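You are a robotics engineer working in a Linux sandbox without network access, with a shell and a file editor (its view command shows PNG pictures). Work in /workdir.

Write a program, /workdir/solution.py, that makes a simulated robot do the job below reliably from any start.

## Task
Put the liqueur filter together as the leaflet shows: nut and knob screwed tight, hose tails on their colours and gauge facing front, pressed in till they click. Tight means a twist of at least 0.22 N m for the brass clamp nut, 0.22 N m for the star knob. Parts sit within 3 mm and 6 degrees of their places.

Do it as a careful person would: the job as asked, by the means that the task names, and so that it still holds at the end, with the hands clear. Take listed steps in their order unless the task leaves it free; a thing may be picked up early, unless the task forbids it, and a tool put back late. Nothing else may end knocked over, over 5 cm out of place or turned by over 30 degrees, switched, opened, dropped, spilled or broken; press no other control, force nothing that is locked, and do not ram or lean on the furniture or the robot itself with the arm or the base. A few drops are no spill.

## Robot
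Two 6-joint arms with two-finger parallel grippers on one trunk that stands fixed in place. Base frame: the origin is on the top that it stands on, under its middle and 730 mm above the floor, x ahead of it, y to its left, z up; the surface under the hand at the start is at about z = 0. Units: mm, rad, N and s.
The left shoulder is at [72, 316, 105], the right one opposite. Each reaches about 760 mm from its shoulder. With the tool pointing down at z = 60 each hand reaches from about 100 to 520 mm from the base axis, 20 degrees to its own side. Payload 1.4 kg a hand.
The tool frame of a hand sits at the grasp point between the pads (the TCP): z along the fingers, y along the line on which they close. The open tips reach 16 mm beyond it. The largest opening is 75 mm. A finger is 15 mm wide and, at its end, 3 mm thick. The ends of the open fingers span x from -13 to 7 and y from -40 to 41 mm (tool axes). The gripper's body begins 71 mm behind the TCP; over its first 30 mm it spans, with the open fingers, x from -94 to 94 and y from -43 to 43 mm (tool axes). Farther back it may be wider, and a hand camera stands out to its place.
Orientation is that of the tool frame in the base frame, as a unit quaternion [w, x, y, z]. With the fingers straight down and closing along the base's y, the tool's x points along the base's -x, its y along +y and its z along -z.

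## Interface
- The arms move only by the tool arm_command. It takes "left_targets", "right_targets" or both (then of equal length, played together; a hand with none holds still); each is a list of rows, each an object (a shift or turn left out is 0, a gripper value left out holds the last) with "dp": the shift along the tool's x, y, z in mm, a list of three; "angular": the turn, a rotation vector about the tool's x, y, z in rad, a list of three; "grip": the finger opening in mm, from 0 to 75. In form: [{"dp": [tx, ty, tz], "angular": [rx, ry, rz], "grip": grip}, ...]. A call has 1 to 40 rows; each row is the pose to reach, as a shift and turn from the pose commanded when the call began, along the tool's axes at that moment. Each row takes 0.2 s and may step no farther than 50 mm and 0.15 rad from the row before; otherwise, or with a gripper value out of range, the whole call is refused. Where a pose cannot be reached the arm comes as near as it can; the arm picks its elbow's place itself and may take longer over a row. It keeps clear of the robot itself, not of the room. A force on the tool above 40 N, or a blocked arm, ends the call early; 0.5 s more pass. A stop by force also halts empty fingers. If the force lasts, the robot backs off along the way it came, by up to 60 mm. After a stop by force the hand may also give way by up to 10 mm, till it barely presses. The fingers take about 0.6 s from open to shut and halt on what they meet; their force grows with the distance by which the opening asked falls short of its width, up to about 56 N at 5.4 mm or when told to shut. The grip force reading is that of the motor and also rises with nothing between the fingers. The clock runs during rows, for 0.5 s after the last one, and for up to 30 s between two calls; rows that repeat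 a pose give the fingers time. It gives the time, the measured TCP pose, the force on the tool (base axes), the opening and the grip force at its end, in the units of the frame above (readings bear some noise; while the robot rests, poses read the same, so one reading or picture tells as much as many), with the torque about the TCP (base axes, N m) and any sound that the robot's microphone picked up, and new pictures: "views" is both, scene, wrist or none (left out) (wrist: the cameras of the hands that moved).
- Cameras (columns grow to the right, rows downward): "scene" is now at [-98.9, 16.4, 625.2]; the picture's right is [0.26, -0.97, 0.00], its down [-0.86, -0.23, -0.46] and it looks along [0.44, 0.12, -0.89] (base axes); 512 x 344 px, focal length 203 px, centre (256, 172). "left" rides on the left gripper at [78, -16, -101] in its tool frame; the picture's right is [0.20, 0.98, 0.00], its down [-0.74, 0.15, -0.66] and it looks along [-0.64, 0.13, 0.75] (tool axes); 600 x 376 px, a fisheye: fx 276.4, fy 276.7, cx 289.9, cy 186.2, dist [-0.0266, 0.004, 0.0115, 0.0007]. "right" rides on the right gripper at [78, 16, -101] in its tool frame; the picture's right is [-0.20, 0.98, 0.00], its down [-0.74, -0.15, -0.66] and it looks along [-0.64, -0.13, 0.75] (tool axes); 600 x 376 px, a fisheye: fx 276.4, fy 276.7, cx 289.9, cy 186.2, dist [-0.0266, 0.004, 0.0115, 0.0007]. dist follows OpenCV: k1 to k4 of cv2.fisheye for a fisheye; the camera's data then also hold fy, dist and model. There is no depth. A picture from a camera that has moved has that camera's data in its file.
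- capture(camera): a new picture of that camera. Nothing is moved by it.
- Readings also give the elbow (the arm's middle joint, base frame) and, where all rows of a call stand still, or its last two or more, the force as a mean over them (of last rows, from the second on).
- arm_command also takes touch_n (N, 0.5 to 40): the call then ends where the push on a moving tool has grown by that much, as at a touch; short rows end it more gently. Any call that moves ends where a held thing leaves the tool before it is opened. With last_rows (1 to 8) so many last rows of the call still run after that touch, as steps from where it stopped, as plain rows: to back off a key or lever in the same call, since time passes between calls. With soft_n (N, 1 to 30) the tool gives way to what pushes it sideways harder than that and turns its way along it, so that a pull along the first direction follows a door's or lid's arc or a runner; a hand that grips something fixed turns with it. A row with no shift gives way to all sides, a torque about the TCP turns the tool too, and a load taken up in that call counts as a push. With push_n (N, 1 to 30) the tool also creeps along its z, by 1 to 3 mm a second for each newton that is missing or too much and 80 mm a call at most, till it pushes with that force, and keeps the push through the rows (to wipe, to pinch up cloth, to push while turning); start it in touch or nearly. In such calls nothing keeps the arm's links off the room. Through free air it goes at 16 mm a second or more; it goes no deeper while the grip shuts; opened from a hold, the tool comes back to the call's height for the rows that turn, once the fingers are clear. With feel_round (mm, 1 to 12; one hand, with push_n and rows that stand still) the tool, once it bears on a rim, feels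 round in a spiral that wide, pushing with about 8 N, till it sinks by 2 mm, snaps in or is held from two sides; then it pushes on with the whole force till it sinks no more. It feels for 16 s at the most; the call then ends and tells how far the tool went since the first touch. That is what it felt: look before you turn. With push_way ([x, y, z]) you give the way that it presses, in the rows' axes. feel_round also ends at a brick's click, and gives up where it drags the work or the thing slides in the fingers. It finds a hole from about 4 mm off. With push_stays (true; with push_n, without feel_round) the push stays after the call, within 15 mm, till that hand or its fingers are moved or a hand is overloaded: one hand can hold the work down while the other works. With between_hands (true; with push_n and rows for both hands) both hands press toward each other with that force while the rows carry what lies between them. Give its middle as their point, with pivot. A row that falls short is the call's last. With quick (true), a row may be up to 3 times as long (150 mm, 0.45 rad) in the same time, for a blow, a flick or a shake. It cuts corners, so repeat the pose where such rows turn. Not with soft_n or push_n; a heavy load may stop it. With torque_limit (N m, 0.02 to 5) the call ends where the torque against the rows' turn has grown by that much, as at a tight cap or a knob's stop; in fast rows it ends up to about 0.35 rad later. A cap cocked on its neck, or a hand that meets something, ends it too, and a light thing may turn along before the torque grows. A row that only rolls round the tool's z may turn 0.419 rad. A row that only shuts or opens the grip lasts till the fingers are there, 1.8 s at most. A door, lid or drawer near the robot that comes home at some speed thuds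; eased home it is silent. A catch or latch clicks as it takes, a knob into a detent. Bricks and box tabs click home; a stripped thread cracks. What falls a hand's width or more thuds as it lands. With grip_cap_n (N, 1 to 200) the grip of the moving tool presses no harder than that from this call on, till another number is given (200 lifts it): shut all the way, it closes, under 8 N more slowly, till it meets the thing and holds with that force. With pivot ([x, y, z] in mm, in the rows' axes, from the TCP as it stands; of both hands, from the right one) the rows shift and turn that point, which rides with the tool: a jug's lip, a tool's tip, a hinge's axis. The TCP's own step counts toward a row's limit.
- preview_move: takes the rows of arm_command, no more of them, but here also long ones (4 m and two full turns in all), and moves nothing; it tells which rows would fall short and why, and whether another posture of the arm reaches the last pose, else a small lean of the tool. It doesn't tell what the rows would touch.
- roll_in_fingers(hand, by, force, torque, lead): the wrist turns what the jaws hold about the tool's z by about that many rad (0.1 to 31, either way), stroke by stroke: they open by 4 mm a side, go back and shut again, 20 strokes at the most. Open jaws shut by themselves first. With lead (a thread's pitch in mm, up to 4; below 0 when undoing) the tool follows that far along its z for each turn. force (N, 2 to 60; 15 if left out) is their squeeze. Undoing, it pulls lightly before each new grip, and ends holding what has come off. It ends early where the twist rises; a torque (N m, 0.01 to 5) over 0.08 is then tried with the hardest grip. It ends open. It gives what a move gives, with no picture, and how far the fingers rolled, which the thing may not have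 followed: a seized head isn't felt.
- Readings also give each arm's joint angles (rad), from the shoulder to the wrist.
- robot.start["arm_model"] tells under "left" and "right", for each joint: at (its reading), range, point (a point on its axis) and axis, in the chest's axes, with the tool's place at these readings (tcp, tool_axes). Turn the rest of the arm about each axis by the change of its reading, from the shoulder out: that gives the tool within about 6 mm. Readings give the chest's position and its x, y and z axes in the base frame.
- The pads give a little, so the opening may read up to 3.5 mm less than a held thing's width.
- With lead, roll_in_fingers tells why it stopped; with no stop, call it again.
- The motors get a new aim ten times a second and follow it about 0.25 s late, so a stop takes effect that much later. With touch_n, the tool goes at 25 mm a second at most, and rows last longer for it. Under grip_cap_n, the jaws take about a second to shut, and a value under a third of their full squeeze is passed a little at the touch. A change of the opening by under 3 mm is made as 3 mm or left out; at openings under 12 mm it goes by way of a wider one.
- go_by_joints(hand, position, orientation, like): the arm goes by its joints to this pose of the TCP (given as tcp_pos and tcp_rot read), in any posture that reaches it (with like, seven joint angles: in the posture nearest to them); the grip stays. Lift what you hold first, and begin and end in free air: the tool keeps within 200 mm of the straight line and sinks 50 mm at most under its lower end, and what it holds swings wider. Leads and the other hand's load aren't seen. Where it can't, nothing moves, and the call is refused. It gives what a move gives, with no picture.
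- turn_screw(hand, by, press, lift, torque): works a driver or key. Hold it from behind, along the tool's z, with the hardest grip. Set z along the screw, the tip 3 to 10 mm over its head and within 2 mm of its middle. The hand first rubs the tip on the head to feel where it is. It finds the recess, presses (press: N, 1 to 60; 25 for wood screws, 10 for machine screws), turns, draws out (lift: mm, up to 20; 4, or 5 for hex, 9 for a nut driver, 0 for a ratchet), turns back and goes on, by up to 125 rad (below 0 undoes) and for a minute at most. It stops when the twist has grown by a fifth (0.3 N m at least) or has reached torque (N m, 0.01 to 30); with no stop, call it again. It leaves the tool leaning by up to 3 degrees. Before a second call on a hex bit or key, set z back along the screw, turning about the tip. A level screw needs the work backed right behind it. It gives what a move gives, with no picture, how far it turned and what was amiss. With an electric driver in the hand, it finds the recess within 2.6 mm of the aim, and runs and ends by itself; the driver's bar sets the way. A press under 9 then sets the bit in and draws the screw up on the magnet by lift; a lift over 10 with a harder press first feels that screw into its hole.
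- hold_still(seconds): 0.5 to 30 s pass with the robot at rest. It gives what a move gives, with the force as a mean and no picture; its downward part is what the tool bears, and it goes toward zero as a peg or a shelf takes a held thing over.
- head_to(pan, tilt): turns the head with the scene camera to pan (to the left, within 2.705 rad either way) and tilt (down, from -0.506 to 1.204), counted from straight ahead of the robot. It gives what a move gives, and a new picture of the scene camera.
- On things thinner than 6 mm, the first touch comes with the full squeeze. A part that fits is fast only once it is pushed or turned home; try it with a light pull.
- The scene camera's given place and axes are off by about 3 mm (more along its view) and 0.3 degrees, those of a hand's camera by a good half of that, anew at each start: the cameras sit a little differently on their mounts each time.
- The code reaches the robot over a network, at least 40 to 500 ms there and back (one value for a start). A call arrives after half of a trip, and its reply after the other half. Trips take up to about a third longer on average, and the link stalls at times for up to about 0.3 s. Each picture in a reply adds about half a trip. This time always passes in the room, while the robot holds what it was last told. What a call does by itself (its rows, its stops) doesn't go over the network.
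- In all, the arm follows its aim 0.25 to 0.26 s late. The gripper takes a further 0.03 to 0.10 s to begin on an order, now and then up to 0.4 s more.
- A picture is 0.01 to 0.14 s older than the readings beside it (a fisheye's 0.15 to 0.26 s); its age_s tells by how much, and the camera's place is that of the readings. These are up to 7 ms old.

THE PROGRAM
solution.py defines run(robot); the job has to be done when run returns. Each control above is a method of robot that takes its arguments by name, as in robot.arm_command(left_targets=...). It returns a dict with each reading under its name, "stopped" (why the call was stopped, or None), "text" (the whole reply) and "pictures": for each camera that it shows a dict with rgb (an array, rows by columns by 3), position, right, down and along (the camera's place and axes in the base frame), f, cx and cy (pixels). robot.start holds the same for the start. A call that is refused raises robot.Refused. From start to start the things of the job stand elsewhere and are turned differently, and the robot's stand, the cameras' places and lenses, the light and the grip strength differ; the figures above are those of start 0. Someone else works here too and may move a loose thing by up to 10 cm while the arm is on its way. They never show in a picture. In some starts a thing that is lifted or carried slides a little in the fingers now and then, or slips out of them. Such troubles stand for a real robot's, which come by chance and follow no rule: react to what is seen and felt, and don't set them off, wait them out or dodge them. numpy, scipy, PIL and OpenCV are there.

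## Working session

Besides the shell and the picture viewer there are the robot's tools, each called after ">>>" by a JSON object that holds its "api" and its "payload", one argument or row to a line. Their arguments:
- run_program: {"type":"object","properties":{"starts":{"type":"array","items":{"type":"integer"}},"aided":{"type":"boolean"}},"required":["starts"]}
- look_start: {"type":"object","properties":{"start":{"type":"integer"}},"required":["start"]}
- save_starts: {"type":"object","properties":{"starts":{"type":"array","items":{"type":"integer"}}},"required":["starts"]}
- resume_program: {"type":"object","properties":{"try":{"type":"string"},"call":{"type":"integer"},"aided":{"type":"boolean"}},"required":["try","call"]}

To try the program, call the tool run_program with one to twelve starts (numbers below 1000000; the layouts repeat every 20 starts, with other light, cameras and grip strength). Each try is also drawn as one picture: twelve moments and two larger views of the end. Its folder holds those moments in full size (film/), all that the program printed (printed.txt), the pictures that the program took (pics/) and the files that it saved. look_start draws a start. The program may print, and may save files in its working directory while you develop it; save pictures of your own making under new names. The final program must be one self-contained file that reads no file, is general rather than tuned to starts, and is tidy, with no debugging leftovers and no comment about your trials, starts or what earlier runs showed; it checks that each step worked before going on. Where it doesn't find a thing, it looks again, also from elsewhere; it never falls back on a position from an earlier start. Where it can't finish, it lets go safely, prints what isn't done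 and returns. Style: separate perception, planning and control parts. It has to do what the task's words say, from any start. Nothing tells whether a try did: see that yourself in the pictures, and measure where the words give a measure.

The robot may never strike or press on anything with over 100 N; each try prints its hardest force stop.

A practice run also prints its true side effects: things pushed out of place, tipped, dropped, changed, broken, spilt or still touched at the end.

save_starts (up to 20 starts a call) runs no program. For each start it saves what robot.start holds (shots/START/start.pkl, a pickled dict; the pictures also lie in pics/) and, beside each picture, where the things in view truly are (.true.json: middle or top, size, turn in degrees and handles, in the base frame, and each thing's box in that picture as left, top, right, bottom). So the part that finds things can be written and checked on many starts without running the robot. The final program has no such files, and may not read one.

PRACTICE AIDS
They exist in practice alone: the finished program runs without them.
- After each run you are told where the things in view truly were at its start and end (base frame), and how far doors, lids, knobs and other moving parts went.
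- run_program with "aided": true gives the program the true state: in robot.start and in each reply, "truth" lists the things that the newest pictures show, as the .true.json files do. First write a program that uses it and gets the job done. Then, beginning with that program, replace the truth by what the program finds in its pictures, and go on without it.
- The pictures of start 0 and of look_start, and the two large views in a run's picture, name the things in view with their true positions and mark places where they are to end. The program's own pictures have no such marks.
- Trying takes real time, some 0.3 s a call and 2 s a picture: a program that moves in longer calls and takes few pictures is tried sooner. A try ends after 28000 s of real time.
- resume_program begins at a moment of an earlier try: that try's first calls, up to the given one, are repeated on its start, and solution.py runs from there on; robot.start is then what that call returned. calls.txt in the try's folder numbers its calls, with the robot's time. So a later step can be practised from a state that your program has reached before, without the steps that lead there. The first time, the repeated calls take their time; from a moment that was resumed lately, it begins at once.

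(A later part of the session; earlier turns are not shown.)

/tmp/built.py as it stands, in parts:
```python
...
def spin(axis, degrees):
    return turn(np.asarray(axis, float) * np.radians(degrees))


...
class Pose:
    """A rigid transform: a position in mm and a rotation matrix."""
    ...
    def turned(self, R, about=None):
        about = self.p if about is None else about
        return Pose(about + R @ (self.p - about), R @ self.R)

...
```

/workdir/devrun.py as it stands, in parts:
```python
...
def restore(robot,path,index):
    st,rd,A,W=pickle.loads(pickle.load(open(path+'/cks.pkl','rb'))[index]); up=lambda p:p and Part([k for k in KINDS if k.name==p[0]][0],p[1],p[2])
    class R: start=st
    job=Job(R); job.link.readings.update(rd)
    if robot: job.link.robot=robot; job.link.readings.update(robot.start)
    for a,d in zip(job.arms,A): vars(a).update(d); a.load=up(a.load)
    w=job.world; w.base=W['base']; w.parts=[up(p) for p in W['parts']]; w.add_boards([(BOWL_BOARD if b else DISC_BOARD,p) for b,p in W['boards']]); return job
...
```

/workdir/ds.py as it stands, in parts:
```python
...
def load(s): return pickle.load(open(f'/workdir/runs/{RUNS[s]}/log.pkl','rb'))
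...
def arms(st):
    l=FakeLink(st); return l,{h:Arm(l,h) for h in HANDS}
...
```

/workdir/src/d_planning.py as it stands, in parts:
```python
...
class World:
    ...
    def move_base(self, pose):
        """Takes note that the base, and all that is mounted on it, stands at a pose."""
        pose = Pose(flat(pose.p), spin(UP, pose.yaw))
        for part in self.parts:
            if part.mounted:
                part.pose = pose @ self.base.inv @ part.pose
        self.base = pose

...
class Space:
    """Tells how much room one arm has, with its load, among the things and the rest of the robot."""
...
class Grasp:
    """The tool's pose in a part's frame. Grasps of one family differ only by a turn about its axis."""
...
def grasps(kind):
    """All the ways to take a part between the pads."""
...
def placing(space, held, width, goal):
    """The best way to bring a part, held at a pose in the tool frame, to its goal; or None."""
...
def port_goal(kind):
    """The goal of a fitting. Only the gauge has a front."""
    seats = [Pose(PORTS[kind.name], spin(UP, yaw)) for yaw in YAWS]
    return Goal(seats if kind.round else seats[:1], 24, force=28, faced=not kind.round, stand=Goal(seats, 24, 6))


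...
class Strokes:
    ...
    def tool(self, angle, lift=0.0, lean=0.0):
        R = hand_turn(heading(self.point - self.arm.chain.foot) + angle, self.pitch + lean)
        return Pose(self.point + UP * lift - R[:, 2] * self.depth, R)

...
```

```bash
cd /workdir && cat src/c_vision.py
```

```text
from b_models import *
# ======================================================================================
# Perception
# ======================================================================================


CELL, SPOT_HEIGHT = 4, 20
TABLE_X, TABLE_Y, TABLE_REACH = (-100, 540), (-760, 680), 500


@lru_cache(maxsize=None)
def table_grid(z, cell):
    x, y = np.mgrid[TABLE_X[0]:TABLE_X[1]:cell, TABLE_Y[0]:TABLE_Y[1]:cell]
    return np.stack([x, y, np.full(x.shape, z)], -1).astype(float)


def camera_pose(picture):
    axes = np.c_[picture["right"], picture["down"], picture["along"]]
    return Pose(picture["position"], Rotation.from_matrix(axes).as_matrix())


def spread(across, height, tilt, yaw):
    """How far a pose may be off, in mm and degrees."""
    return np.r_[across, across, height, np.radians([tilt, tilt, yaw])]


@dataclass
class Sighting:
    """A fitted pose, the share of its edges that were met, the share in sight, and its covariance."""

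    pose: Pose
    support: float = 0.0
    share: float = 0.0
    covariance: np.ndarray = None
    score: float = 0.0


class View:
    """A picture, the place of its camera and the known things that may hide others in it.

    A hand camera's view also has the tool's pose, and the arm with its joint angles as they read.
    """

    FISHEYE_RADIUS = 292

    def __init__(self, picture, pose, blockers=(), tool=None, arm=None, angles=None):
        self.picture, self.rgb, self.pose = picture, picture["rgb"], pose
        self.blockers, self.tool, self.arm, self.angles = list(blockers), tool, arm, angles
        self.focal = vec(picture["f"], picture.get("fy", picture["f"]))
        self.centre = vec(picture["cx"], picture["cy"])
        self.lens = picture.get("dist")

    def _stretch(self, angle):
        return np.polyval([*self.lens[::-1], 1], angle ** 2)

    def project(self, points):
        c = (points - self.pose.p) @ self.pose.R
        if self.lens is None:
            return c[..., :2] / np.maximum(c[..., 2:], 1e-3) * self.focal + self.centre
        radius = np.hypot(c[..., 0], c[..., 1]) + 1e-9
        angle = np.minimum(np.arctan2(radius, c[..., 2]), 1.6)
        return c[..., :2] * (angle * self._stretch(angle) / radius)[..., None] * self.focal + self.centre

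    def rays(self, pixels):
        xy = (pixels - self.centre) / self.focal
        depth = np.ones(xy.shape[:-1])
        if self.lens is not None:
            angle = radius = np.linalg.norm(xy, axis=-1) + 1e-9
            for _ in range(5):
                angle = radius / self._stretch(angle)
            depth = radius / np.tan(angle)
        return unit(np.concatenate([xy, depth[..., None]], axis=-1)) @ self.pose.R.T

    def framed(self, pixels):
        inside = (pixels > 3).all(-1) & (pixels < vec(*self.rgb.shape[1::-1]) - 4).all(-1)
        if self.lens is not None:
            inside &= np.linalg.norm(pixels - self.centre, axis=-1) < self.FISHEYE_RADIUS
        return inside

    def free_range(self, rays, grow=1.5):
        """How far rays go before they meet one of the blockers."""
        ranges = np.full(len(rays), 1e5)
        for shape, at in self.blockers:
            middle, radius = at(shape.ball[0]) - self.pose.p, shape.ball[1] + grow
            near = middle @ middle - np.maximum(rays @ middle, 0) ** 2 < radius ** 2
            if near.any():
                ranges[near] = np.minimum(ranges[near], shape.entry(at.inv(self.pose.p), rays[near] @ at.R, grow))
        return ranges

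    def shows(self, points):
        shown = self.framed(self.project(points))
        rays = points[shown] - self.pose.p
        shown[shown] = self.free_range(unit(rays)) > np.linalg.norm(rays, axis=1)
        return shown

    def at_height(self, ray, z):
        return self.pose.p + ray * (z - self.pose.p[2]) / min(ray[2], -1e-3)

    @cached_property
    def colours(self):
        """For each named colour how much every pixel has it, with the grey table as the white point."""
        rgb = cv2.GaussianBlur(self.rgb, (0, 0), 0.6).astype(np.float32)
        points = table_grid(0, 16).reshape(-1, 3)
        points = points[(points[:, 0] > 60) & (points[:, 0] < 450) & (np.abs(points[:, 1]) < 480)]
        columns, rows = self.project(points[self.shows(points)]).round().astype(int).T
        samples = rgb[rows, columns] if len(rows) > 120 else rgb[8:150:6, 80:-80:6].reshape(-1, 3)
        greys = samples[(samples.min(1) > 0.72 * samples.max(1)) & (samples.max(1) > 70)]
        grey = np.median(greys, axis=0) if len(greys) > 20 else np.full(3, 160, np.float32)
        grey = np.clip(grey, 0.9 * grey.mean(), 1.1 * grey.mean())
        hue, strength, value = cv2.split(cv2.cvtColor(rgb / grey, cv2.COLOR_RGB2HSV))

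        def over(x, level, width):
            return np.clip((x - level) / width + 0.5, 0, 1)

        def hued(middle, half, least):
            near = 1 - over(np.abs(wrap(hue - middle)), half, 5)
            return near * over(strength, least, 0.12) * over(value, 0.15, 0.1)

        pale = 1 - over(strength, 0.22, 0.1)
        white = min(1.13, 235 / float(grey.max()))
        return {"red": hued(3, 17, 0.48), "teal": hued(178, 24, 0.28), "blue": hued(222, 16, 0.42),
                "gold": hued(40, 13, 0.58), "yellow": hued(53, 10, 0.5),
                "wood": hued(33, 9, 0.24) * (1 - over(strength, 0.6, 0.1)),
                "white": pale * over(value, white, 0.16), "light": pale * over(value, 0.62, 0.15),
                "dark": (1 - over(strength, 0.38, 0.1)) * (1 - over(value, 0.6, 0.16))}

    def from_above(self, image, z, cell):
        """An image laid out on the table's grid as if all of it were at height z."""
        pixels = self.project(table_grid(z, cell)).astype(np.float32)
        return cv2.remap(image, pixels[..., 0], pixels[..., 1], cv2.INTER_LINEAR)

    @cached_property
    def sees_table(self):
        points = table_grid(SPOT_HEIGHT, CELL)
        shown = np.linalg.norm(points - self.pose.p, axis=-1) < (1100 if self.lens is None else 520)
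        shown[shown] = self.shows(points[shown])
        return shown.astype(np.float32)

    def agreement(self, kind, pose):
        """How well the picture has a part's colours inside its outline, and lacks them around it."""
        pixels = self.project(pose(kind.shape.hull))
        low, high = pixels.min(0) - 5, pixels.max(0) + 5
        pixels = low + np.mgrid[0:1:22j, 0:1:22j].reshape(2, -1).T * (high - low)
        pixels = pixels[self.framed(pixels)].round()
        if len(pixels) < 20:
            return 0.0
        rays, (columns, rows) = self.rays(pixels), pixels.astype(int).T
        solids = kind.shape.solids
        ranges = np.array([s.entry(pose.inv(self.pose.p), rays @ pose.R) for s in solids])
        met, first = np.isfinite(ranges.min(0)), ranges.argmin(0)
        clear = self.free_range(rays) > np.where(met, ranges.min(0), norm(pose.p - self.pose.p))
        scores, weights = [], []
        for i, solid in enumerate(solids):
            own = met & clear & (first == i)
            if solid.colour and own.any():
                scores.append(self.colours[solid.colour][rows[own], columns[own]].mean())
                weights.append(min(own.sum(), 25))
        around = ~met & clear
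        if not scores:
            return 0.0
        spill = self.colours[kind.colours[0]][rows[around], columns[around]].mean() if around.any() else 0
        return float(np.average(scores, weights=weights) - 0.5 * spill)

    @cached_property
    def gradients(self):
        smooth = cv2.GaussianBlur(self.rgb.astype(np.float32), (0, 0), 0.7)
        return cv2.Sobel(smooth, -1, 1, 0, scale=1 / 8), cv2.Sobel(smooth, -1, 0, 1, scale=1 / 8)

    def visible_edges(self, shape, pose):
        """The shape's edge points that are in sight, their tangents, and what share of it they are."""
        eye = pose.inv(self.pose.p)
        points, tangents = shape.edges(eye)
        if shape.solids:
            facing = shape.entry(eye, unit(points - eye), -0.25) > np.linalg.norm(points - eye, axis=1) - 1.2
            points, tangents = points[facing], tangents[facing]
        shown = self.shows(pose(points))
        return points[shown], tangents[shown], shown.sum() / max(len(shown), 1)

    def outline(self, pose, points, tangents):
        pixels = self.project(pose(points))
        along = unit(self.project(pose(points + 0.3 * tangents)) - pixels)
        return pixels, np.c_[-along[:, 1], along[:, 0]]

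    def contrast(self, pixels, normals):
        """The strength of edges across the given normals, for a row of pixels per normal."""
        pixels = pixels.astype(np.float32)
        gx, gy = (cv2.remap(g, pixels[..., 0], pixels[..., 1], cv2.INTER_LINEAR) for g in self.gradients)
        nx, ny = normals.astype(np.float32).T[:, :, None, None]
        across, along = gx * nx + gy * ny, gy * nx - gx * ny
        return np.maximum(np.linalg.norm(across, axis=-1) - 0.7 * np.linalg.norm(along, axis=-1), 0)

    def slide(self, shape, pose, reach, step=2, most=160):
        """Moves a pose across the picture to where its edges fit best. Gives the score and the pose."""
        points, tangents, _ = self.visible_edges(shape, pose)
        if len(points) < 8:
            return 0.0, pose
        some = slice(None, None, len(points) // most + 1)
        pixels, normals = self.outline(pose, points[some], tangents[some])
        shifts = np.mgrid[-reach:reach + 1:step, -reach:reach + 1:step].reshape(2, -1).T
        strength = self.contrast(pixels[:, None] + shifts, normals)
        scores = (strength / (strength + 6)).mean(0)
        middle = pixels.mean(0)
        start, end = self.rays(middle), self.rays(middle + shifts[scores.argmax()])
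        distance = norm(pose(points).mean(0) - self.pose.p)
        if reach > 12:
            return scores.max(), pose.turned(swing(start, end), self.pose.p)
        return scores.max(), pose.shifted((end - start) * distance)

    def match(self, pose, points, tangents, span):
        """For each edge point the likeliest edge in the picture within a span, with a weight."""
        pixels, normals = self.outline(pose, points, tangents)
        offsets = np.arange(-span - 0.5, span + 0.6, 0.5)
        strength = self.contrast(pixels[:, None] + offsets[:, None] * normals[:, None], normals)
        strength = cv2.GaussianBlur(strength, (3, 1), 0)
        inner = strength[:, 1:-1]
        peaks = (inner >= strength[:, :-2]) & (inner > strength[:, 2:])
        scores = peaks * inner / (inner + 10) * np.exp(-0.5 * (offsets[1:-1] / (0.6 * span)) ** 2)
        best, rows = scores.argmax(1) + 1, np.arange(len(points))
        a, b, c = (strength[rows, best + i] for i in (-1, 0, 1))
        offset = offsets[best] + 0.25 * np.clip((a - c) / np.minimum(a - 2 * b + c, -1e-6), -1, 1)
        return pixels + offset[:, None] * normals, normals, (scores.max(1) > 0) * b * b / (b * b + 12)

    def fit(self, shape, pose, sigma, spans=(5, 4, 3, 2, 2), prior=None):
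        """Fits a pose to the picture's edges, searching fewer pixels around them in each round."""
        prior, nudges = prior or pose, vec(0.1, 0.1, 0.1, 1e-3, 1e-3, 1e-3)
        for span in spans:
            points, tangents, share = self.visible_edges(shape, pose)
            if len(points) < 8:
                return Sighting(pose)
            targets, normals, weights = self.match(pose, points, tangents, span)

            def misses(trial):
                return ((self.project(trial(points)) - targets) * normals).sum(1)

            errors = misses(pose)
            slopes = np.stack([misses(pose.stepped(n)) - errors for n in np.diag(nudges)], 1) / nudges
            step, off = np.zeros(6), pose.minus(prior)
            for _ in range(5):
                trust = 2 * weights / (1 + ((errors + slopes @ step) / (0.25 * span)) ** 2)
                covariance = np.linalg.inv(slopes.T @ (slopes * trust[:, None]) + np.diag(sigma ** -2))
                step = -covariance @ (slopes.T @ (trust * errors) + off / sigma ** 2)
            pose = pose.stepped(step)
        return Sighting(pose, float((weights * (np.abs(misses(pose)) < 1)).mean()), share, covariance)

    def seek(self, shape, pose, sigma, reach=30, rolls=(0,)):
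        """Fits a pose that may be far off because the camera's place is uncertain."""
        sight = unit(pose.p - self.pose.p)
        trials = [self.slide(shape, pose.turned(spin(sight, roll), self.pose.p), reach) for roll in rolls]
        return self.fit(shape, max(trials, key=lambda trial: trial[0])[1], sigma, (7, 6, 5, 4, 3, 2, 2))


def offsets_around(radius, cell):
    half = int(radius / cell) + 1
    x, y = np.mgrid[-half:half + 1, -half:half + 1] * float(cell)
    return np.hypot(x, y), np.arctan2(y, x)


def peaks(scores, points, apart, least, near, reach, most):
    """The grid points of the highest local maxima, optionally only those near a place."""
    tops = (scores >= cv2.dilate(scores, np.ones((apart, apart), np.uint8))) & (scores > least)
    if near is not None:
        tops &= np.linalg.norm((points - near)[..., :2], axis=-1) < reach
    return points[tops][np.argsort(-scores[tops])[:most]]


def colour_spots(view, colour, radii, near=None, reach=0, most=6):
    """Sight rays to the spots that have a colour between two radii and lack it around them."""
    seen = view.sees_table
    image = view.from_above(view.colours[colour], SPOT_HEIGHT, CELL) * seen
    distance, _ = offsets_around(radii[1] + 20, CELL)

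    def mean(inner, outer):
        kernel = ((distance >= inner) & (distance <= outer)).astype(np.float32)
        kernel /= kernel.sum()
        return cv2.filter2D(image, -1, kernel) / np.maximum(cv2.filter2D(seen, -1, kernel), 0.6)

    scores = cv2.GaussianBlur(mean(*radii) - 0.8 * mean(radii[1] + 8, radii[1] + 20), (0, 0), 0.7)
    points = peaks(scores, table_grid(SPOT_HEIGHT, CELL), 7, 0.22, near, reach, most)
    return unit(points - view.pose.p)


def neck_spots(view, near=None, reach=0, most=6):
    """Sight rays to where the circles of the clear bowl's neck and shoulder may be."""
    scores = 0
    for z, radii, weight in ((110, (5.8, 13.3), 1.0), (90, (37,), 0.7)):
        image = view.from_above(view.rgb.astype(np.float32), z, 2)
        gx, gy = cv2.Sobel(image, -1, 0, 1, scale=1 / 8), cv2.Sobel(image, -1, 1, 0, scale=1 / 8)
        energy = (gx * gx + gy * gy).sum(-1) + 30
        doubled = ((gx * gx - gy * gy).sum(-1) / energy, 2 * (gx * gy).sum(-1) / energy)
        for radius in radii:
            distance, angle = offsets_around(radius + 3, 2)
            ring = np.exp(-0.5 * ((distance - radius) / 1.2) ** 2)
            for field, wave in zip(doubled, (np.cos, np.sin)):
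                scores = scores + weight * cv2.filter2D(field, -1, ring * wave(2 * angle) / ring.sum())
    points = table_grid(110, 2)
    scores *= view.framed(view.project(points)) & (np.linalg.norm(points - view.pose.p, axis=-1) < 420)
    points = peaks(scores, points, 11, 0.6, near, reach, 3 * most)
    return unit(points[view.shows(points)][:most] - view.pose.p)


def judge(view, kind, sighting):
    """Scores a sighting; zero if the edges or the colours do not bear it out."""
    colour = view.agreement(kind, sighting.pose) if kind.colours else 0.8
    good = sighting.support >= kind.support and colour >= 0.55 and sighting.share >= 0.4
    sighting.score = good * (sighting.support + colour) / 2 * (0.8 + 0.2 * sighting.share)
    return sighting


def facing(views, kind, pose):
    """The pose or, for the gauge, its half turn: whichever has the dial where the pictures show it."""
    flipped = pose @ Pose(R=spin(UP, 180))
    lead = sum(view.agreement(kind, flipped) - view.agreement(kind, pose) for view in views if kind is GAUGE)
    return flipped if lead > 0.15 else pose


def plausibility(kind, pose):
    """Less than one for a part that would hang in the air on its side."""
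    return 1.0 if pose.tilt < 20 else float(np.interp(pose(kind.shape.hull)[:, 2].min(), (11, 17), (1, 0.8)))


def refit(view, kind, pose, sigma, reach=6):
    """Fits a part that should be close to a given pose."""
    _, start = view.slide(kind.shape, pose, reach, 1 if reach < 8 else 2)
    seen = view.fit(kind.shape, start, sigma, (4, 3, 3, 2, 2), pose)
    seen.pose = facing([view], kind, seen.pose)
    return judge(view, kind, seen)


def like(part, pose):
    """The pose, for a round part without the turn about its axis that nobody can see."""
    return Pose(pose.p, swing(part.pose.axis, pose.axis) @ part.pose.R) if part.kind.round else pose


def squared(kind, pose):
    """The pose, for a round part that is not upright turned about its axis so that its y is level."""
    if not kind.round or not 5 < pose.tilt < 175:
        return pose
    across = unit(cross(UP, pose.axis))
    return Pose(pose.p, np.c_[cross(across, pose.axis), across, pose.axis])


def track(view, part, pose, reach=10):
    """Fits a part that stands or lies near a pose. It counts as upright unless a tilt fits clearly better."""
    kind = part.kind
    seen = refit(view, kind, pose, spread(5, 3, 7, 10), reach)
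    if seen.pose.tilt < 14:
        erect = seen.pose.turned(swing(seen.pose.axis, UP), seen.pose(kind.shape.ball[0]))
        standing = refit(view, kind, erect, spread(5, 3, 0.2, 10), 3)
        seen = standing if seen.pose.tilt < 7 or standing.support > seen.support - 0.07 else seen
    seen.pose = like(part, seen.pose)
    seen.score *= plausibility(kind, seen.pose)
    return seen


def track_load(view, load):
    """Fits the part in the hand. It counts as unmoved unless a slide fits clearly better."""
    expected = view.tool @ load.pose
    tilt = 1.2 if load.kind in FITTINGS else 0.5
    seen = refit(view, load.kind, expected, spread(2.5, 2.5, tilt, 0.8), 5)
    if seen.support < 0.72:
        pivoted = [expected.turned(spin(view.tool.R[:, 1], angle), view.tool(PAD_POINT)) for angle in range(-42, 43, 6)]
        slid = sorted((view.slide(load.kind.shape, pose, 20) for pose in pivoted), key=lambda trial: -trial[0])
        fits = [refit(view, load.kind, pose, spread(3, 3, 4, 4), 2) for _, pose in slid[:3]]
        seen = max([seen] + [fit for fit in fits if fit.support > seen.support + 0.12], key=lambda fit: fit.support)
    return seen


def find_parts(view, kind, things, near=None, reach=130):
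    """The parts of a kind that a picture shows apart from the known things, the surest first."""
    most = kind.count + 6
    if near is not None and kind.colours:
        near = view.at_height(unit(near - view.pose.p), SPOT_HEIGHT)
    rays = [ray for colour in kind.colours for ray in colour_spots(view, colour, kind.radii, near, reach, most)]
    found = []
    for ray in rays if kind.colours else neck_spots(view, near, reach):
        spot = view.at_height(ray, SPOT_HEIGHT if kind.colours else 110)
        if spot[0] > TABLE_REACH or any(shape.distance(at.inv(spot[None]))[0] < 4 for shape, at in things):
            continue
        guesses = []
        for rest in kind.rests:
            middle = rest(UP * kind.middle)
            guesses.append(rest.shifted(view.at_height(ray, middle[2]) - middle))
        if kind.colours:
            matches = np.array([view.agreement(kind, guess) for guess in guesses])
            guesses = [guesses[i] for i in np.argsort(-matches)[:18] if matches[i] > 0.3]
        scale = view.focal[0] / norm(view.at_height(ray, SPOT_HEIGHT) - view.pose.p)
        slid = sorted((view.slide(kind.shape, guess, int(2 + 3 * scale), 1 + int(scale)) for guess in guesses),
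                      key=lambda trial: -trial[0])
        sigma = spread(8, 4, 6 if len(kind.rests) < 5 else 12, 12)
        spans = (5, 4, 3, 3, 2, 2) if scale > 1 else (3, 2, 2, 2)
        fits = [judge(view, kind, view.fit(kind.shape, pose, sigma, spans)) for _, pose in slid[:4]]
        for fit in fits:
            fit.score *= plausibility(kind, fit.pose)
        found += sorted(fits, key=lambda fit: -fit.score)[:2 if kind is GAUGE else 1]
    found = [fit for fit in found if fit.score > 0 and not overlaps(kind, fit.pose, things)]
    return sorted(found, key=lambda fit: -fit.score)


def overlaps(kind, pose, things):
    """Whether a part at a pose would take up the room of a known thing."""
    points = pose(kind.shape.skin)
    middle, radius = pose(kind.shape.ball[0]), kind.shape.ball[1]
    for shape, at in things:
        if norm(at(shape.ball[0]) - middle) < shape.ball[1] + radius:
            if (shape.distance(at.inv(points)) < 1).mean() > 0.2 or norm(flat(at(shape.ball[0]) - middle)) < 18:
                return True
    return False


def inventory(views, kind, things, count):
    """Up to so many parts of a kind that several views bear out and that are none of the known things."""
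    proposals = sorted((fit for view in views for fit in find_parts(view, kind, things)), key=lambda fit: -fit.score)
    tried, rated = [], []
    for pose in (fit.pose for fit in proposals):
        middle = pose(kind.shape.ball[0])
        if any(norm(middle - p) < 12 and between(pose.axis, axis) < 25 for p, axis in tried):
            continue
        tried.append((middle, pose.axis))
        votes = []
        for view in views:
            scale = view.focal[0] / norm(middle - view.pose.p)
            share = view.shows(pose(kind.shape.hull[::5])).mean()
            if scale > 0.5 and share > 0.6:
                votes.append((track(view, Part(kind, pose), pose, 7), (scale * share) ** 2))
        total = sum(weight for _, weight in votes)
        rating = sum(fit.score * weight for fit, weight in votes) / (total + 0.25)
        note("rate", kind.name, middle, round(pose.tilt), rating, len(votes))
        if rating > 0.3:
            rated.append((rating, max(votes, key=lambda vote: vote[0].score * vote[1] ** 0.3)[0].pose))
    parts = []
    for _, pose in sorted(rated, key=lambda option: -option[0]):
        if len(parts) < count and not overlaps(kind, pose, [(kind.shape, part.pose) for part in parts]):
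            parts.append(Part(kind, squared(kind, facing(views, kind, pose))))
    return parts


def find_boards(views, parts):
    """The shapes and poses of the two wooden boards, on which most of the parts lie."""
    seen = sum(view.sees_table for view in views)
    wood = sum(view.from_above(view.colours["wood"], BOARD_TOP, CELL) * view.sees_table for view in views)
    wood, points = wood / np.maximum(seen, 1), table_grid(0, CELL)
    distance, angle = offsets_around(215, CELL)
    options = []
    for shape in (DISC_BOARD, BOWL_BOARD):
        half_x, half_y, _ = shape.hull.max(0)
        scores, yaws = [], np.arange(-20, 21, 2)
        for yaw in np.radians(yaws):
            out = np.maximum(distance * np.abs(np.cos(angle - yaw)) - half_x, distance * np.abs(np.sin(angle - yaw)) - half_y)
            inside, outside = (out < 0) & (out > -20), (out > 0) & (out < 20)
            scores.append(cv2.filter2D(wood, -1, inside / inside.sum() - outside / outside.sum()))
        fields = np.dstack([points, yaws[np.argmax(scores, 0)], np.max(scores, 0)])
        options.append([(found[4] + 0.04 * sum(norm(flat(part.middle - found[:3])) < 150 for part in parts),
                         shape, Pose(found[:3], spin(UP, found[3])))
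                        for found in peaks(fields[..., 4], fields, 25, 0.15, None, 0, 6)])
    pairs = [pair for pair in product(*options) if norm(pair[0][2].p - pair[1][2].p) > 240]
    note("boards", [[(round(float(o[0]), 2), *o[2].p[:2].astype(int).tolist()) for o in own[:3]] for own in options])
    return [board[1:] for board in max(pairs, key=lambda pair: pair[0][0] + pair[1][0], default=())]


def find_base(view):
    """The level base that best fits a picture, looked for at pairs of a bluish and a yellowish ring."""
    light = np.log(view.rgb.astype(np.float32) + 20)
    blueness = view.from_above(light[..., 2] - light[..., :2].mean(-1), DECK, 3)
    distance, _ = offsets_around(24, 3)
    ring, around = (distance > 6) & (distance < 14), (distance > 18) & (distance < 24)
    rings = cv2.filter2D(blueness, -1, ring / ring.sum() - around / around.sum())
    points = table_grid(DECK, 3)
    rings *= view.framed(view.project(points))
    span = PORTS["yellow tail"] - PORTS["blue tail"]
    trials = []
    for blue in peaks(rings, points, 7, 0.03, None, 0, 80):
        for yellow in peaks(-rings, points, 7, 0.03, blue, norm(span) + 12, 30):
            if norm(yellow - blue) > norm(span) - 12:
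                R = spin(UP, heading(yellow - blue))
                trials.append(view.slide(BASE, Pose((blue + yellow) / 2 - R @ (PORTS["blue tail"] + span / 2), R), 1, 1))
    trials.sort(key=lambda trial: -trial[0])
    fits = [view.fit(BASE, Pose(flat(pose.p), pose.R), spread(10, 0.2, 0.1, 8), (4, 3, 2, 2)) for _, pose in trials[:5]]
    best = max(fits, key=lambda fit: fit.support, default=None)
    return best if best and best.support > 0.55 else None


def camera_mount(hand, given, views):
    """The camera's true place on the gripper, from the outline of the open fingers."""
    fingers = Shape().add(hand_shape(hand, 75).points, hand_shape(hand, 75).tangents)
    steps = []
    for view in views:
        bare = View(view.picture, given)
        _, start = bare.slide(fingers, Pose(), 8, 1)
        steps.append(bare.fit(fingers, start, spread(5, 5, 0.15, 0.15), prior=Pose()).pose.minus(Pose()))
    return Pose().stepped(np.median(steps, axis=0)).inv @ given


def landmarks(views):
    """For each disc, pad or seal that several views show, its sight rays in those views' tool frames."""
    groups = []
    for view, kind in product(views, (DISC, PAD, SEAL)):
        for fit in find_parts(view, kind, []):
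            middle = fit.pose(kind.shape.ball[0])
            group = next((rays for other, place, rays in groups if other is kind and norm(place - middle) < 30), None)
            if group is None:
                groups.append((kind, middle, []))
                group = groups[-1][2]
            if fit.share > 0.8 and fit.score > 0.7:
                group.append((view, unit(middle - view.pose.p) @ view.tool.R))
    return [rays for _, _, rays in groups if len(rays) > 1]


def ray_misses(eyes, rays):
    """The angles by which rays pass the point that is nearest to them all."""
    across = np.eye(3) - rays[:, :, None] * rays[:, None]
    sights = np.linalg.solve(across.sum(0), np.einsum("ijk,ik->j", across, eyes)) - eyes
    return np.cross(rays, unit(sights))


def arm_errors(arms, sightings, base, marks=()):
    """Each arm's joint offsets and shift with which all sightings of the base and of landmarks agree.

    The wrist joints may be off by several degrees, but in front of the shoulder the tool's
    position reads nearly right, which ties the shift to the offsets.
    """
    weights = []
    for view, seen in sightings:
        lever = np.eye(6)
        lever[:3, 3:] = np.cross(np.eye(3), seen.pose.p - view.tool.p).T
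        covariance = 6 * seen.covariance + lever @ np.diag(spread(0.9, 1.1, 0.22, 0.22) ** 2) @ lever.T
        weights.append(np.linalg.inv(np.linalg.cholesky(covariance)))
    homes = [Pose(arm.model.foot + vec(336, 0, 122), DOWN) for arm in arms]
    postures = [arm.model.solve(home) for arm, home in zip(arms, homes)]
    views = {view for view, _ in sightings} | {view for mark in marks for view, _ in mark}
    sigma = np.r_[4, 4, 0.35, np.tile([0.005, 0.006, 0.007, 0.05, 0.05, 0.05, 2, 2, 2], len(arms))]

    def unpack(x):
        errors = {}
        for arm, home, q, own in zip(arms, homes, postures, x[3:].reshape(-1, 9)):
            errors[arm] = own[:6], own[6:] + home.p - arm.model.pose(q + own[:6] * [0, 0, 0, 1, 1, 1]).p
        return errors, Pose(base.p + vec(x[0], x[1], 0), spin(UP, x[2]) @ base.R)

    def misfit(x):
        errors, standing = unpack(x)
        tools = {view: view.arm.model.pose(view.angles + errors[view.arm][0]).shifted(errors[view.arm][1]) for view in views}
        misses = [weight @ (tools[view] @ view.tool.inv @ seen.pose).minus(standing)
                  for (view, seen), weight in zip(sightings, weights)]
        for mark in marks:
            eyes, rays = zip(*((tools[view](view.arm.mount.p), tools[view].R @ ray) for view, ray in mark))
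            misses += list(ray_misses(np.array(eyes), np.array(rays)) / 0.005)
        return np.concatenate([x / sigma] + [miss / (1 + miss @ miss / 16) ** 0.35 for miss in misses])

    return unpack(least_squares(misfit, np.zeros(len(sigma)), x_scale=sigma).x)
```

```bash
cd /workdir && cat > t36.py <<'EOF'
import devrun,time; from devrun import *
import d_planning
job=restore(None,'runs/037_start5',15); w=job.world; w.parts=[p for p in w.parts if p.mounted and p.kind in (BOWL,KNOB)]
print(job.arms[0].chain.low,job.arms[0].chain.high)
G=grasps(GAUGE)
rim=[g for g in G if g.width>40 and len(g.family)==2 and -25<g.family[0]<50]
face=[g for g in G if g.width<40 and -25<g.family[0]<50]
ask=[Grasp(g.tool.turned(spin(EY,a),UP*36.8),44.7,64,(*g.family,a),g.cost+0.3) for g in rim for a in (-16,-8,8,16)]
def press_cost(choice,x,y,yaw):
    w.move_base(Pose((x,y,0),spin(UP,yaw))); goal=port_goal(GAUGE); goal.faced=False; best=9.9
    for arm in job.arms:
        sp=Space(w,arm,other_parked=True)
        for g in choice:
            p=placing(sp,g.tool.inv,g.width,goal)
            if p: best=min(best,p.cost+g.cost)
    return best
print(np.arange(0,360,20))
for x,y in ((150,0),(170,-20),(190,0),(210,0),(230,0),(160,-80),(200,-60),(300,150),(300,100)):
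  for n,c in (('rim ',rim),('face',face),('ask ',ask)):
    t=time.time(); print(n,'%4d %4d'%(x,y),np.array([press_cost(c,x,y,a) for a in range(0,360,20)]),round(time.time()-t,1))
EOF
python3 t36.py
```

```text
[-2.6 -1.5  0.  -1.5  0.  -2.1] [3.  2.1 3.1 1.5 3.1 2.1]
[  0  20  40  60  80 100 120 140 160 180 200 220 240 260 280 300 320 340]
rim   150    0 [2.3 9.9 9.9 9.9 9.9 1.9 2.1 2.3 2.3 2.3 2.2 2.1 2.2 1.9 2.  2.  1.9 9.9] 1.7
face  150    0 [9.9 9.9 9.9 2.3 2.4 9.9 2.1 2.2 2.4 2.5 2.5 2.3 2.2 2.2 2.4 2.3 2.2 2.4] 1.8
ask   150    0 [9.9 9.9 9.9 1.9 1.7 1.1 1.  0.9 1.  1.  1.1 1.2 1.2 1.3 1.4 1.3 1.1 9.9] 4.9
rim   170  -20 [2.3 9.9 9.9 9.9 2.3 1.9 2.2 2.3 2.3 2.2 2.1 2.1 2.3 2.1 2.  2.  2.  2.2] 1.4
face  170  -20 [9.9 9.9 2.2 2.3 9.9 2.2 2.1 2.2 2.4 2.5 2.9 2.3 2.2 2.2 2.3 2.4 2.2 2.8] 1.5
ask   170  -20 [1.  9.9 1.9 1.5 1.3 1.1 1.  0.9 0.9 1.  1.1 1.2 1.3 1.4 1.5 1.3 1.3 1.4] 5.3
rim   190    0 [2.3 2.3 2.3 9.9 9.9 2.  2.2 2.3 2.3 2.3 2.2 2.2 2.5 2.2 2.  2.1 1.9 2.1] 1.7
face  190    0 [9.9 9.9 2.2 2.3 2.4 2.2 2.1 2.2 2.4 3.4 3.1 2.4 2.2 2.2 2.4 2.4 2.2 2.1] 1.8
ask   190    0 [1.  1.  2.1 1.4 1.3 1.1 1.  1.  1.  1.1 1.2 1.2 1.2 1.3 1.5 1.3 1.2 1. ] 5.6
rim   210    0 [2.3 2.3 2.  9.9 2.2 2.  2.2 2.3 2.3 2.3 2.2 2.2 2.9 2.5 2.  2.1 2.  2.1] 1.8
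face  210    0 [9.9 9.9 2.2 2.3 2.4 2.2 2.1 2.3 2.4 9.9 3.2 2.6 2.2 2.2 2.3 2.3 2.3 2.1] 1.7
ask   210    0 [1.  1.  1.  1.1 1.3 1.1 1.  1.  1.  1.1 1.2 1.2 1.2 1.3 1.5 1.3 1.2 1.1] 5.5
rim   230    0 [2.2 2.3 2.  2.1 2.  2.1 2.3 2.3 2.3 2.3 2.2 2.3 9.9 9.9 2.  2.1 2.  2. ] 1.6
face  230    0 [3.2 9.9 2.3 2.3 2.3 2.2 2.2 2.3 2.6 9.9 3.5 2.6 2.3 2.2 2.3 2.3 2.3 2.2] 1.7
ask   230    0 [1.  1.  1.  1.1 1.2 1.1 1.  1.  1.  1.1 1.3 1.2 1.2 1.3 1.5 1.4 1.2 1.1] 5.9
rim   160  -80 [2.  9.9 9.9 9.9 2.  9.9 9.9 9.9 9.9 2.1 2.  2.1 2.2 2.1 2.2 2.1 2.1 2.3] 1.4
face  160  -80 [9.9 2.1 2.1 9.9 9.9 9.9 2.1 2.3 2.3 2.2 2.6 2.4 2.3 2.3 2.4 2.4 2.4 9.9] 1.6
ask   160  -80 [9.9 9.9 2.  1.4 1.8 1.  1.1 0.8 0.9 1.  1.1 1.2 1.4 1.5 1.5 1.3 1.3 1.3] 4.6
rim   200  -60 [2.3 1.9 9.9 2.  1.9 2.  9.9 9.9 2.2 2.1 2.1 2.1 2.3 2.5 2.1 2.1 2.  2.2] 1.5
face  200  -60 [9.9 2.1 2.2 9.9 9.9 2.1 2.1 2.4 2.3 2.6 9.9 2.5 2.3 2.3 2.4 2.4 2.3 9.9] 1.6
ask   200  -60 [1.1 1.1 1.2 1.3 1.2 1.  0.9 0.9 0.9 1.  1.2 1.3 1.4 1.5 1.6 1.4 1.2 1.1] 5.2
rim   300  150 [1.9 9.9 9.9 2.2 2.2 2.1 2.1 2.3 2.5 2.7 9.9 9.9 9.9 9.9 2.2 1.9 1.9 2.1] 1.2
face  300  150 [2.1 2.1 2.2 2.4 2.5 2.5 2.5 3.1 3.3 3.2 3.  3.  2.5 2.3 2.1 2.1 9.9 9.9] 1.1
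ask   300  150 [1.1 1.  0.9 0.9 1.  1.1 1.3 1.5 2.1 2.6 1.5 1.2 1.1 1.1 1.2 1.3 1.4 1.2] 4.1
rim   300  100 [2.  9.9 2.3 2.3 2.2 2.1 2.2 2.6 2.6 2.6 2.5 9.9 9.9 9.9 2.3 1.9 2.  1.9] 1.5
face  300  100 [2.1 2.1 2.3 2.4 2.5 2.4 2.4 9.9 9.9 9.9 3.4 3.1 2.6 2.2 2.2 2.2 2.4 2.3] 1.3
ask   300  100 [1.1 1.  0.9 1.  1.1 1.2 1.3 1.2 1.4 1.9 1.5 1.2 1.2 1.2 1.3 1.4 1.3 1.2] 4.6
```

```bash
cd /workdir && ls -t *.py | head -30; grep -l truth0 *.py; cat t34.py 2>/dev/null | head -40
```

```text
t36.py
build.py
t35.py
t34.py
t33.py
devrun.py
t32.py
exp_catch.py
solution.py
sub.py
t31.py
t30.py
t29.py
t28.py
exp_self.py
t27.py
t26.py
t25.py
t24.py
show.py
t23.py
t22.py
t19.py
t21.py
t20.py
t18.py
t17.py
t16.py
t15.py
t14.py
t13.py
t23.py
t24.py
import devrun,time; from devrun import *
job=restore(None,'runs/037_start5',15); w=job.world; part=w.loose(BLUE)[0]; print(part.pose.p,part.pose.axis)
P=Planner(w,job.arms,[])
for arm in job.arms:
    print(arm.hand,'picks',sorted({g.family[0] for c,g,qs in P.picks(arm,w.grounded(part),grasps(BLUE)) if min(P.space(arm).gap(q,g.opening) for q in qs[:2])>2}))
    for k in FITTINGS:
        goal=port_goal(k); fam={g.family:g for g in grasps(BLUE)}
        print(' ',k.name,w.base(goal.seats[0].p),[(f[0],round(x.cost,1)) for f,g in fam.items() if abs(f[0])>40 for x in [placing(P.space(arm,part),g.tool.inv,24,goal.stand)] if x])
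seats=table_seats(w,job.arms,part); print({tuple(s(BLUE.shape.ball[0]).round()) for s in seats})
for arm in job.arms:
    print(arm.hand,sorted({g.family[0] for s in seats[::2] for c,g,qs in P.picks(arm,s,[g for g in grasps(BLUE) if 40<abs(g.family[0])<70]) if min(P.space(arm,part).gap(q,g.opening) for q in qs[:2])>2}))
```

```bash
cd /workdir && cat t23.py t24.py
```

```text
from devrun import *
d=sys.argv[1]; K=pickle.load(open(f'runs/{d}/kept.pkl','rb'))
for i,k in enumerate(K):
    if k[5]['items']: break
    v=kept_view(k); out=[]
    for x in k[5]['truth'] or []: pass
    T=pickle.load(open('truth0.pkl','rb'))[int(d.split('start')[1])%20]
    for x in T:
        kind=NAMES.get(x['name'])
        if kind in(DISC,PAD,NUT,SEAL) and not x.get('tilt'):
            P=Pose(vec(*x['centre'])-kind.shape.ball[0])
            if v.shows(P(kind.shape.hull)).mean()>.9 and norm(P.p-v.pose.p)<480:
                f=refit(v,kind,P,spread(20,20,1,1),12)
                if f.score: r=unit(P.p-v.pose.p); e=f.pose.p-P.p; out.append('%s d%d px%s dep%.0f'%(kind.name[-4:],norm(P.p-v.pose.p),v.project(f.pose.p)-v.project(P.p),e@r))
    print(i,v.tool.p.round(),' | '.join(out[:5]))
from devrun import *
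d=sys.argv[1]; K=pickle.load(open(f'runs/{d}/kept.pkl','rb')); job=restore(None,f'runs/{d}',1)
T=pickle.load(open('truth0.pkl','rb'))[int(d.split('start')[1])%20]
V=[]
for k in K:
    if k[5]['items']: break
    v=kept_view(k); arm=job.arms[k[5]['blockers'][0][0][0]=='right']; v.q=arm.chain.solve(v.tool); V.append((arm,v))
def obs(arm,v):
    for x in T:
        kind=NAMES.get(x['name'])
        if kind in(DISC,PAD,SEAL) and not x.get('tilt'):
            P=Pose(vec(*x['centre'])-kind.shape.ball[0])
            if v.shows(P(kind.shape.hull)).mean()>.9 and norm(P.p-v.pose.p)<480:
                f=refit(v,kind,P,spread(20,20,1,1),14)
                if f.score: yield arm,v,P.p,v.project(f.pose.p)
O=[o for a,v in V for o in obs(a,v)]
def res(arm,off,shift):
    out=[]
    for a,v,p,u in O:
        if a is arm:
            w=View(v.picture,arm.model.pose(v.q-arm.offset+off).shifted(shift)@arm.mount); out.append(w.project(p)-u)
    return np.array(out)
S=[]
for arm,v in V:
    f=v.seek(BASE,job.world.base,spread(30,30,8,8),16,(-2,0,2))
    if f.support>.55 and f.share>.5: S.append((arm,v,f))
print([(a.hand[0],round(f.support,2)) for a,v,f in S])
E2,b=arm_errors(job.arms,S,job.world.base)
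for arm,e in zip(job.arms,E2):
    sh=arm.chain.points[0]-arm.model.points[0]; r0=res(arm,arm.offset,sh); r1=res(arm,*e)
    x=least_squares(lambda x:np.r_[res(arm,x[:6],x[6:]).ravel(),x[:3]/.006,x[3:6]/.1,x[6:]/30],np.r_[arm.offset,sh]).x
    print(arm.hand,len(r0),'old',np.degrees(arm.offset),sh,r0.mean(0),r0.std(0),'\n  new',np.degrees(e[0]),e[1],r1.mean(0),r1.std(0),'\n  best',np.degrees(x[:6]),x[6:],res(arm,x[:6],x[6:]).std(0))
```

```bash
cd /workdir && python3 -c "
import pickle
T=pickle.load(open('truth0.pkl','rb'))
for x in T[5]: print(x)
for s in (7,19,4):
  for x in T[s]:
    if 'tail' in x['name'] or 'gauge' in x['name'] or 'bowl' in x['name']: print(s,x)
"; ls shots | head -50; ls runs | tail -40 | tr '\n' ' '
```

```text
{'name': 'filter base', 'centre': [407.0, -4.0, 81.0], 'size': [230.0, 130.0, 161.0], 'yaw': 78.0, 'tilt': 0, 'foot_top_z': [0.0, 161.0], 'box': [226, 136, 299, 192]}
{'name': 'drain disc', 'centre': [401.0, 379.0, 13.0], 'size': [58.0, 58.0, 10.0], 'yaw': 90.0, 'tilt': 0, 'foot_top_z': [8.0, 18.0], 'box': [143, 159, 162, 174]}
{'name': 'filter pad', 'centre': [326.0, 379.0, 18.0], 'size': [58.0, 58.0, 4.0], 'yaw': 90.0, 'tilt': 0, 'foot_top_z': [16.0, 20.0], 'box': [135, 176, 154, 192]}
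{'name': 'drain disc', 'centre': [401.0, 289.0, 13.0], 'size': [58.0, 58.0, 10.0], 'yaw': 90.0, 'tilt': 0, 'foot_top_z': [8.0, 18.0], 'box': [169, 160, 187, 175]}
{'name': 'filter pad', 'centre': [326.0, 289.0, 18.0], 'size': [58.0, 58.0, 4.0], 'yaw': 90.0, 'tilt': 0, 'foot_top_z': [16.0, 20.0], 'box': [163, 177, 182, 193]}
{'name': 'drain disc', 'centre': [412.0, 208.0, 13.0], 'size': [58.0, 58.0, 10.0], 'yaw': -55.0, 'tilt': 0, 'foot_top_z': [8.0, 18.0], 'box': [194, 158, 211, 173]}
{'name': 'filter pad', 'centre': [326.0, 199.0, 18.0], 'size': [58.0, 58.0, 4.0], 'yaw': 90.0, 'tilt': 0, 'foot_top_z': [16.0, 20.0], 'box': [191, 178, 209, 194]}
{'name': 'drain disc', 'centre': [213.0, 402.0, 12.0], 'size': [58.0, 58.0, 10.0], 'yaw': -79.0, 'tilt': 15, 'foot_top_z': [-1.0, 26.0]}
{'name': 'bowl seal', 'centre': [392.0, -238.0, 19.0], 'size': [83.0, 83.0, 5.0], 'yaw': 86.0, 'tilt': 0, 'foot_top_z': [16.0, 21.0], 'box': [321, 163, 347, 184]}
{'name': 'filter bowl', 'centre': [446.0, -406.0, 60.0], 'size': [82.0, 82.0, 105.0], 'yaw': -98.0, 'tilt': 0, 'foot_top_z': [8.0, 113.0], 'box': [367, 140, 401, 172]}
{'name': 'brass clamp nut', 'centre': [251.0, 289.0, 15.0], 'size': [37.0, 37.0, 14.0], 'yaw': 90.0, 'tilt': 0, 'foot_top_z': [8.0, 22.0], 'box': [159, 199, 173, 212]}
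{'name': 'star knob', 'centre': [244.0, 167.0, 21.0], 'size': [40.0, 40.0, 26.0], 'yaw': 161.0, 'tilt': 0, 'foot_top_z': [8.0, 34.0], 'box': [199, 200, 212, 214]}
{'name': 'blue hose tail', 'centre': [274.0, -173.0, 20.0], 'size': [24.0, 24.0, 48.0], 'yaw': 33.0, 'tilt': 90, 'foot_top_z': [5.0, 34.0], 'box': [311, 198, 326, 208]}
{'name': 'yellow hose tail', 'centre': [272.0, -292.0, 33.0], 'size': [24.0, 24.0, 48.0], 'yaw': -94.0, 'tilt': 0, 'foot_top_z': [9.0, 57.0], 'box': [354, 197, 364, 208]}
{'name': 'pressure gauge', 'centre': [219.0, -306.0, 17.0], 'size': [45.0, 18.0, 71.0], 'yaw': 22.0, 'tilt': 97, 'foot_top_z': [-2.0, 36.0], 'box': [354, 215, 379, 232]}
{'name': 'bowl board', 'centre': [357.0, -298.0, 10.0], 'size': [260.0, 270.0, 20.0], 'yaw': -94.0, 'tilt': 0, 'foot_top_z': [0.0, 20.0], 'box': [311, 151, 399, 225]}
7 {'name': 'bowl seal', 'centre': [385.0, -334.0, 19.0], 'size': [83.0, 83.0, 5.0], 'yaw': 85.0, 'tilt': 0, 'foot_top_z': [16.0, 21.0], 'box': [312, 117, 338, 137]}
7 {'name': 'filter bowl', 'centre': [462.0, -463.0, 60.0], 'size': [82.0, 82.0, 105.0], 'yaw': -1.0, 'tilt': 0, 'foot_top_z': [8.0, 113.0], 'box': [341, 82, 356, 115]}
7 {'name': 'blue hose tail', 'centre': [261.0, -241.0, 12.0], 'size': [24.0, 24.0, 48.0], 'yaw': 127.0, 'tilt': 86, 'foot_top_z': [-4.0, 29.0], 'box': [301, 158, 316, 169]}
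7 {'name': 'yellow hose tail', 'centre': [264.0, -386.0, 33.0], 'size': [24.0, 24.0, 48.0], 'yaw': -95.0, 'tilt': 0, 'foot_top_z': [9.0, 57.0], 'box': [351, 146, 357, 157]}
7 {'name': 'pressure gauge', 'centre': [204.0, -430.0, 20.0], 'size': [45.0, 18.0, 71.0], 'yaw': -5.0, 'tilt': 82, 'foot_top_z': [-7.0, 48.0]}
7 {'name': 'bowl board', 'centre': [349.0, -393.0, 10.0], 'size': [260.0, 270.0, 20.0], 'yaw': -95.0, 'tilt': 0, 'foot_top_z': [0.0, 20.0], 'box': [298, 103, 400, 175]}
19 {'name': 'bowl seal', 'centre': [333.0, -68.0, 19.0], 'size': [83.0, 83.0, 5.0], 'yaw': 90.0, 'tilt': 0, 'foot_top_z': [16.0, 21.0], 'box': [295, 198, 320, 219]}
19 {'name': 'filter bowl', 'centre': [412.0, -270.0, 58.0], 'size': [82.0, 82.0, 105.0], 'yaw': 31.0, 'tilt': 9, 'foot_top_z': [-1.0, 117.0], 'box': [351, 181, 387, 213]}
19 {'name': 'blue hose tail', 'centre': [209.0, -14.0, 20.0], 'size': [24.0, 24.0, 48.0], 'yaw': -29.0, 'tilt': 90, 'foot_top_z': [8.0, 33.0], 'box': [280, 231, 294, 244]}
19 {'name': 'yellow hose tail', 'centre': [218.0, -131.0, 33.0], 'size': [24.0, 24.0, 48.0], 'yaw': -90.0, 'tilt': 0, 'foot_top_z': [9.0, 57.0], 'box': [321, 237, 330, 247]}
19 {'name': 'pressure gauge', 'centre': [245.0, -265.0, 16.0], 'size': [45.0, 18.0, 71.0], 'yaw': -17.0, 'tilt': 103, 'foot_top_z': [-2.0, 35.0], 'box': [358, 237, 382, 257]}
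4 {'name': 'bowl seal', 'centre': [383.0, -218.0, 19.0], 'size': [83.0, 83.0, 5.0], 'yaw': 90.0, 'tilt': 0, 'foot_top_z': [16.0, 21.0], 'box': [276, 158, 297, 174]}
4 {'name': 'filter bowl', 'centre': [370.0, -423.0, 59.0], 'size': [82.0, 82.0, 105.0], 'yaw': 177.0, 'tilt': 11, 'foot_top_z': [0.0, 119.0], 'box': [322, 146, 338, 171]}
4 {'name': 'blue hose tail', 'centre': [284.0, -115.0, 12.0], 'size': [24.0, 24.0, 48.0], 'yaw': -121.0, 'tilt': 90, 'foot_top_z': [-1.0, 25.0], 'box': [263, 184, 270, 196]}
4 {'name': 'yellow hose tail', 'centre': [241.0, -289.0, 20.0], 'size': [24.0, 24.0, 48.0], 'yaw': 0.0, 'tilt': 90, 'foot_top_z': [6.0, 34.0], 'box': [308, 189, 321, 196]}
4 {'name': 'pressure gauge', 'centre': [268.0, -351.0, 44.0], 'size': [45.0, 18.0, 71.0], 'yaw': -90.0, 'tilt': 0, 'foot_top_z': [9.0, 80.0], 'box': [324, 173, 337, 186]}
0
1
10
11
12
13
14
15
16
17
18
19
2
3
4
5
6
7
8
9
011_start39 011_start53 012_start9 013_start9 014_start9 015_start13 015_start5 015_start9 016_start9 017_start9 018_start9 019_start9 020_start9 021_start9 022_start9 023_start9 024_start9 025_start9 026_start9 027_start9 028_start9 029_start9 030_start9 031_start9 032_start9 033_start13 033_start9 034_start9 035_start9 036_start0 036_start13 036_start9 037_start0 037_start13 037_start5 037_start9 038_start0 039_start0 040_start9 041_start9 
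```

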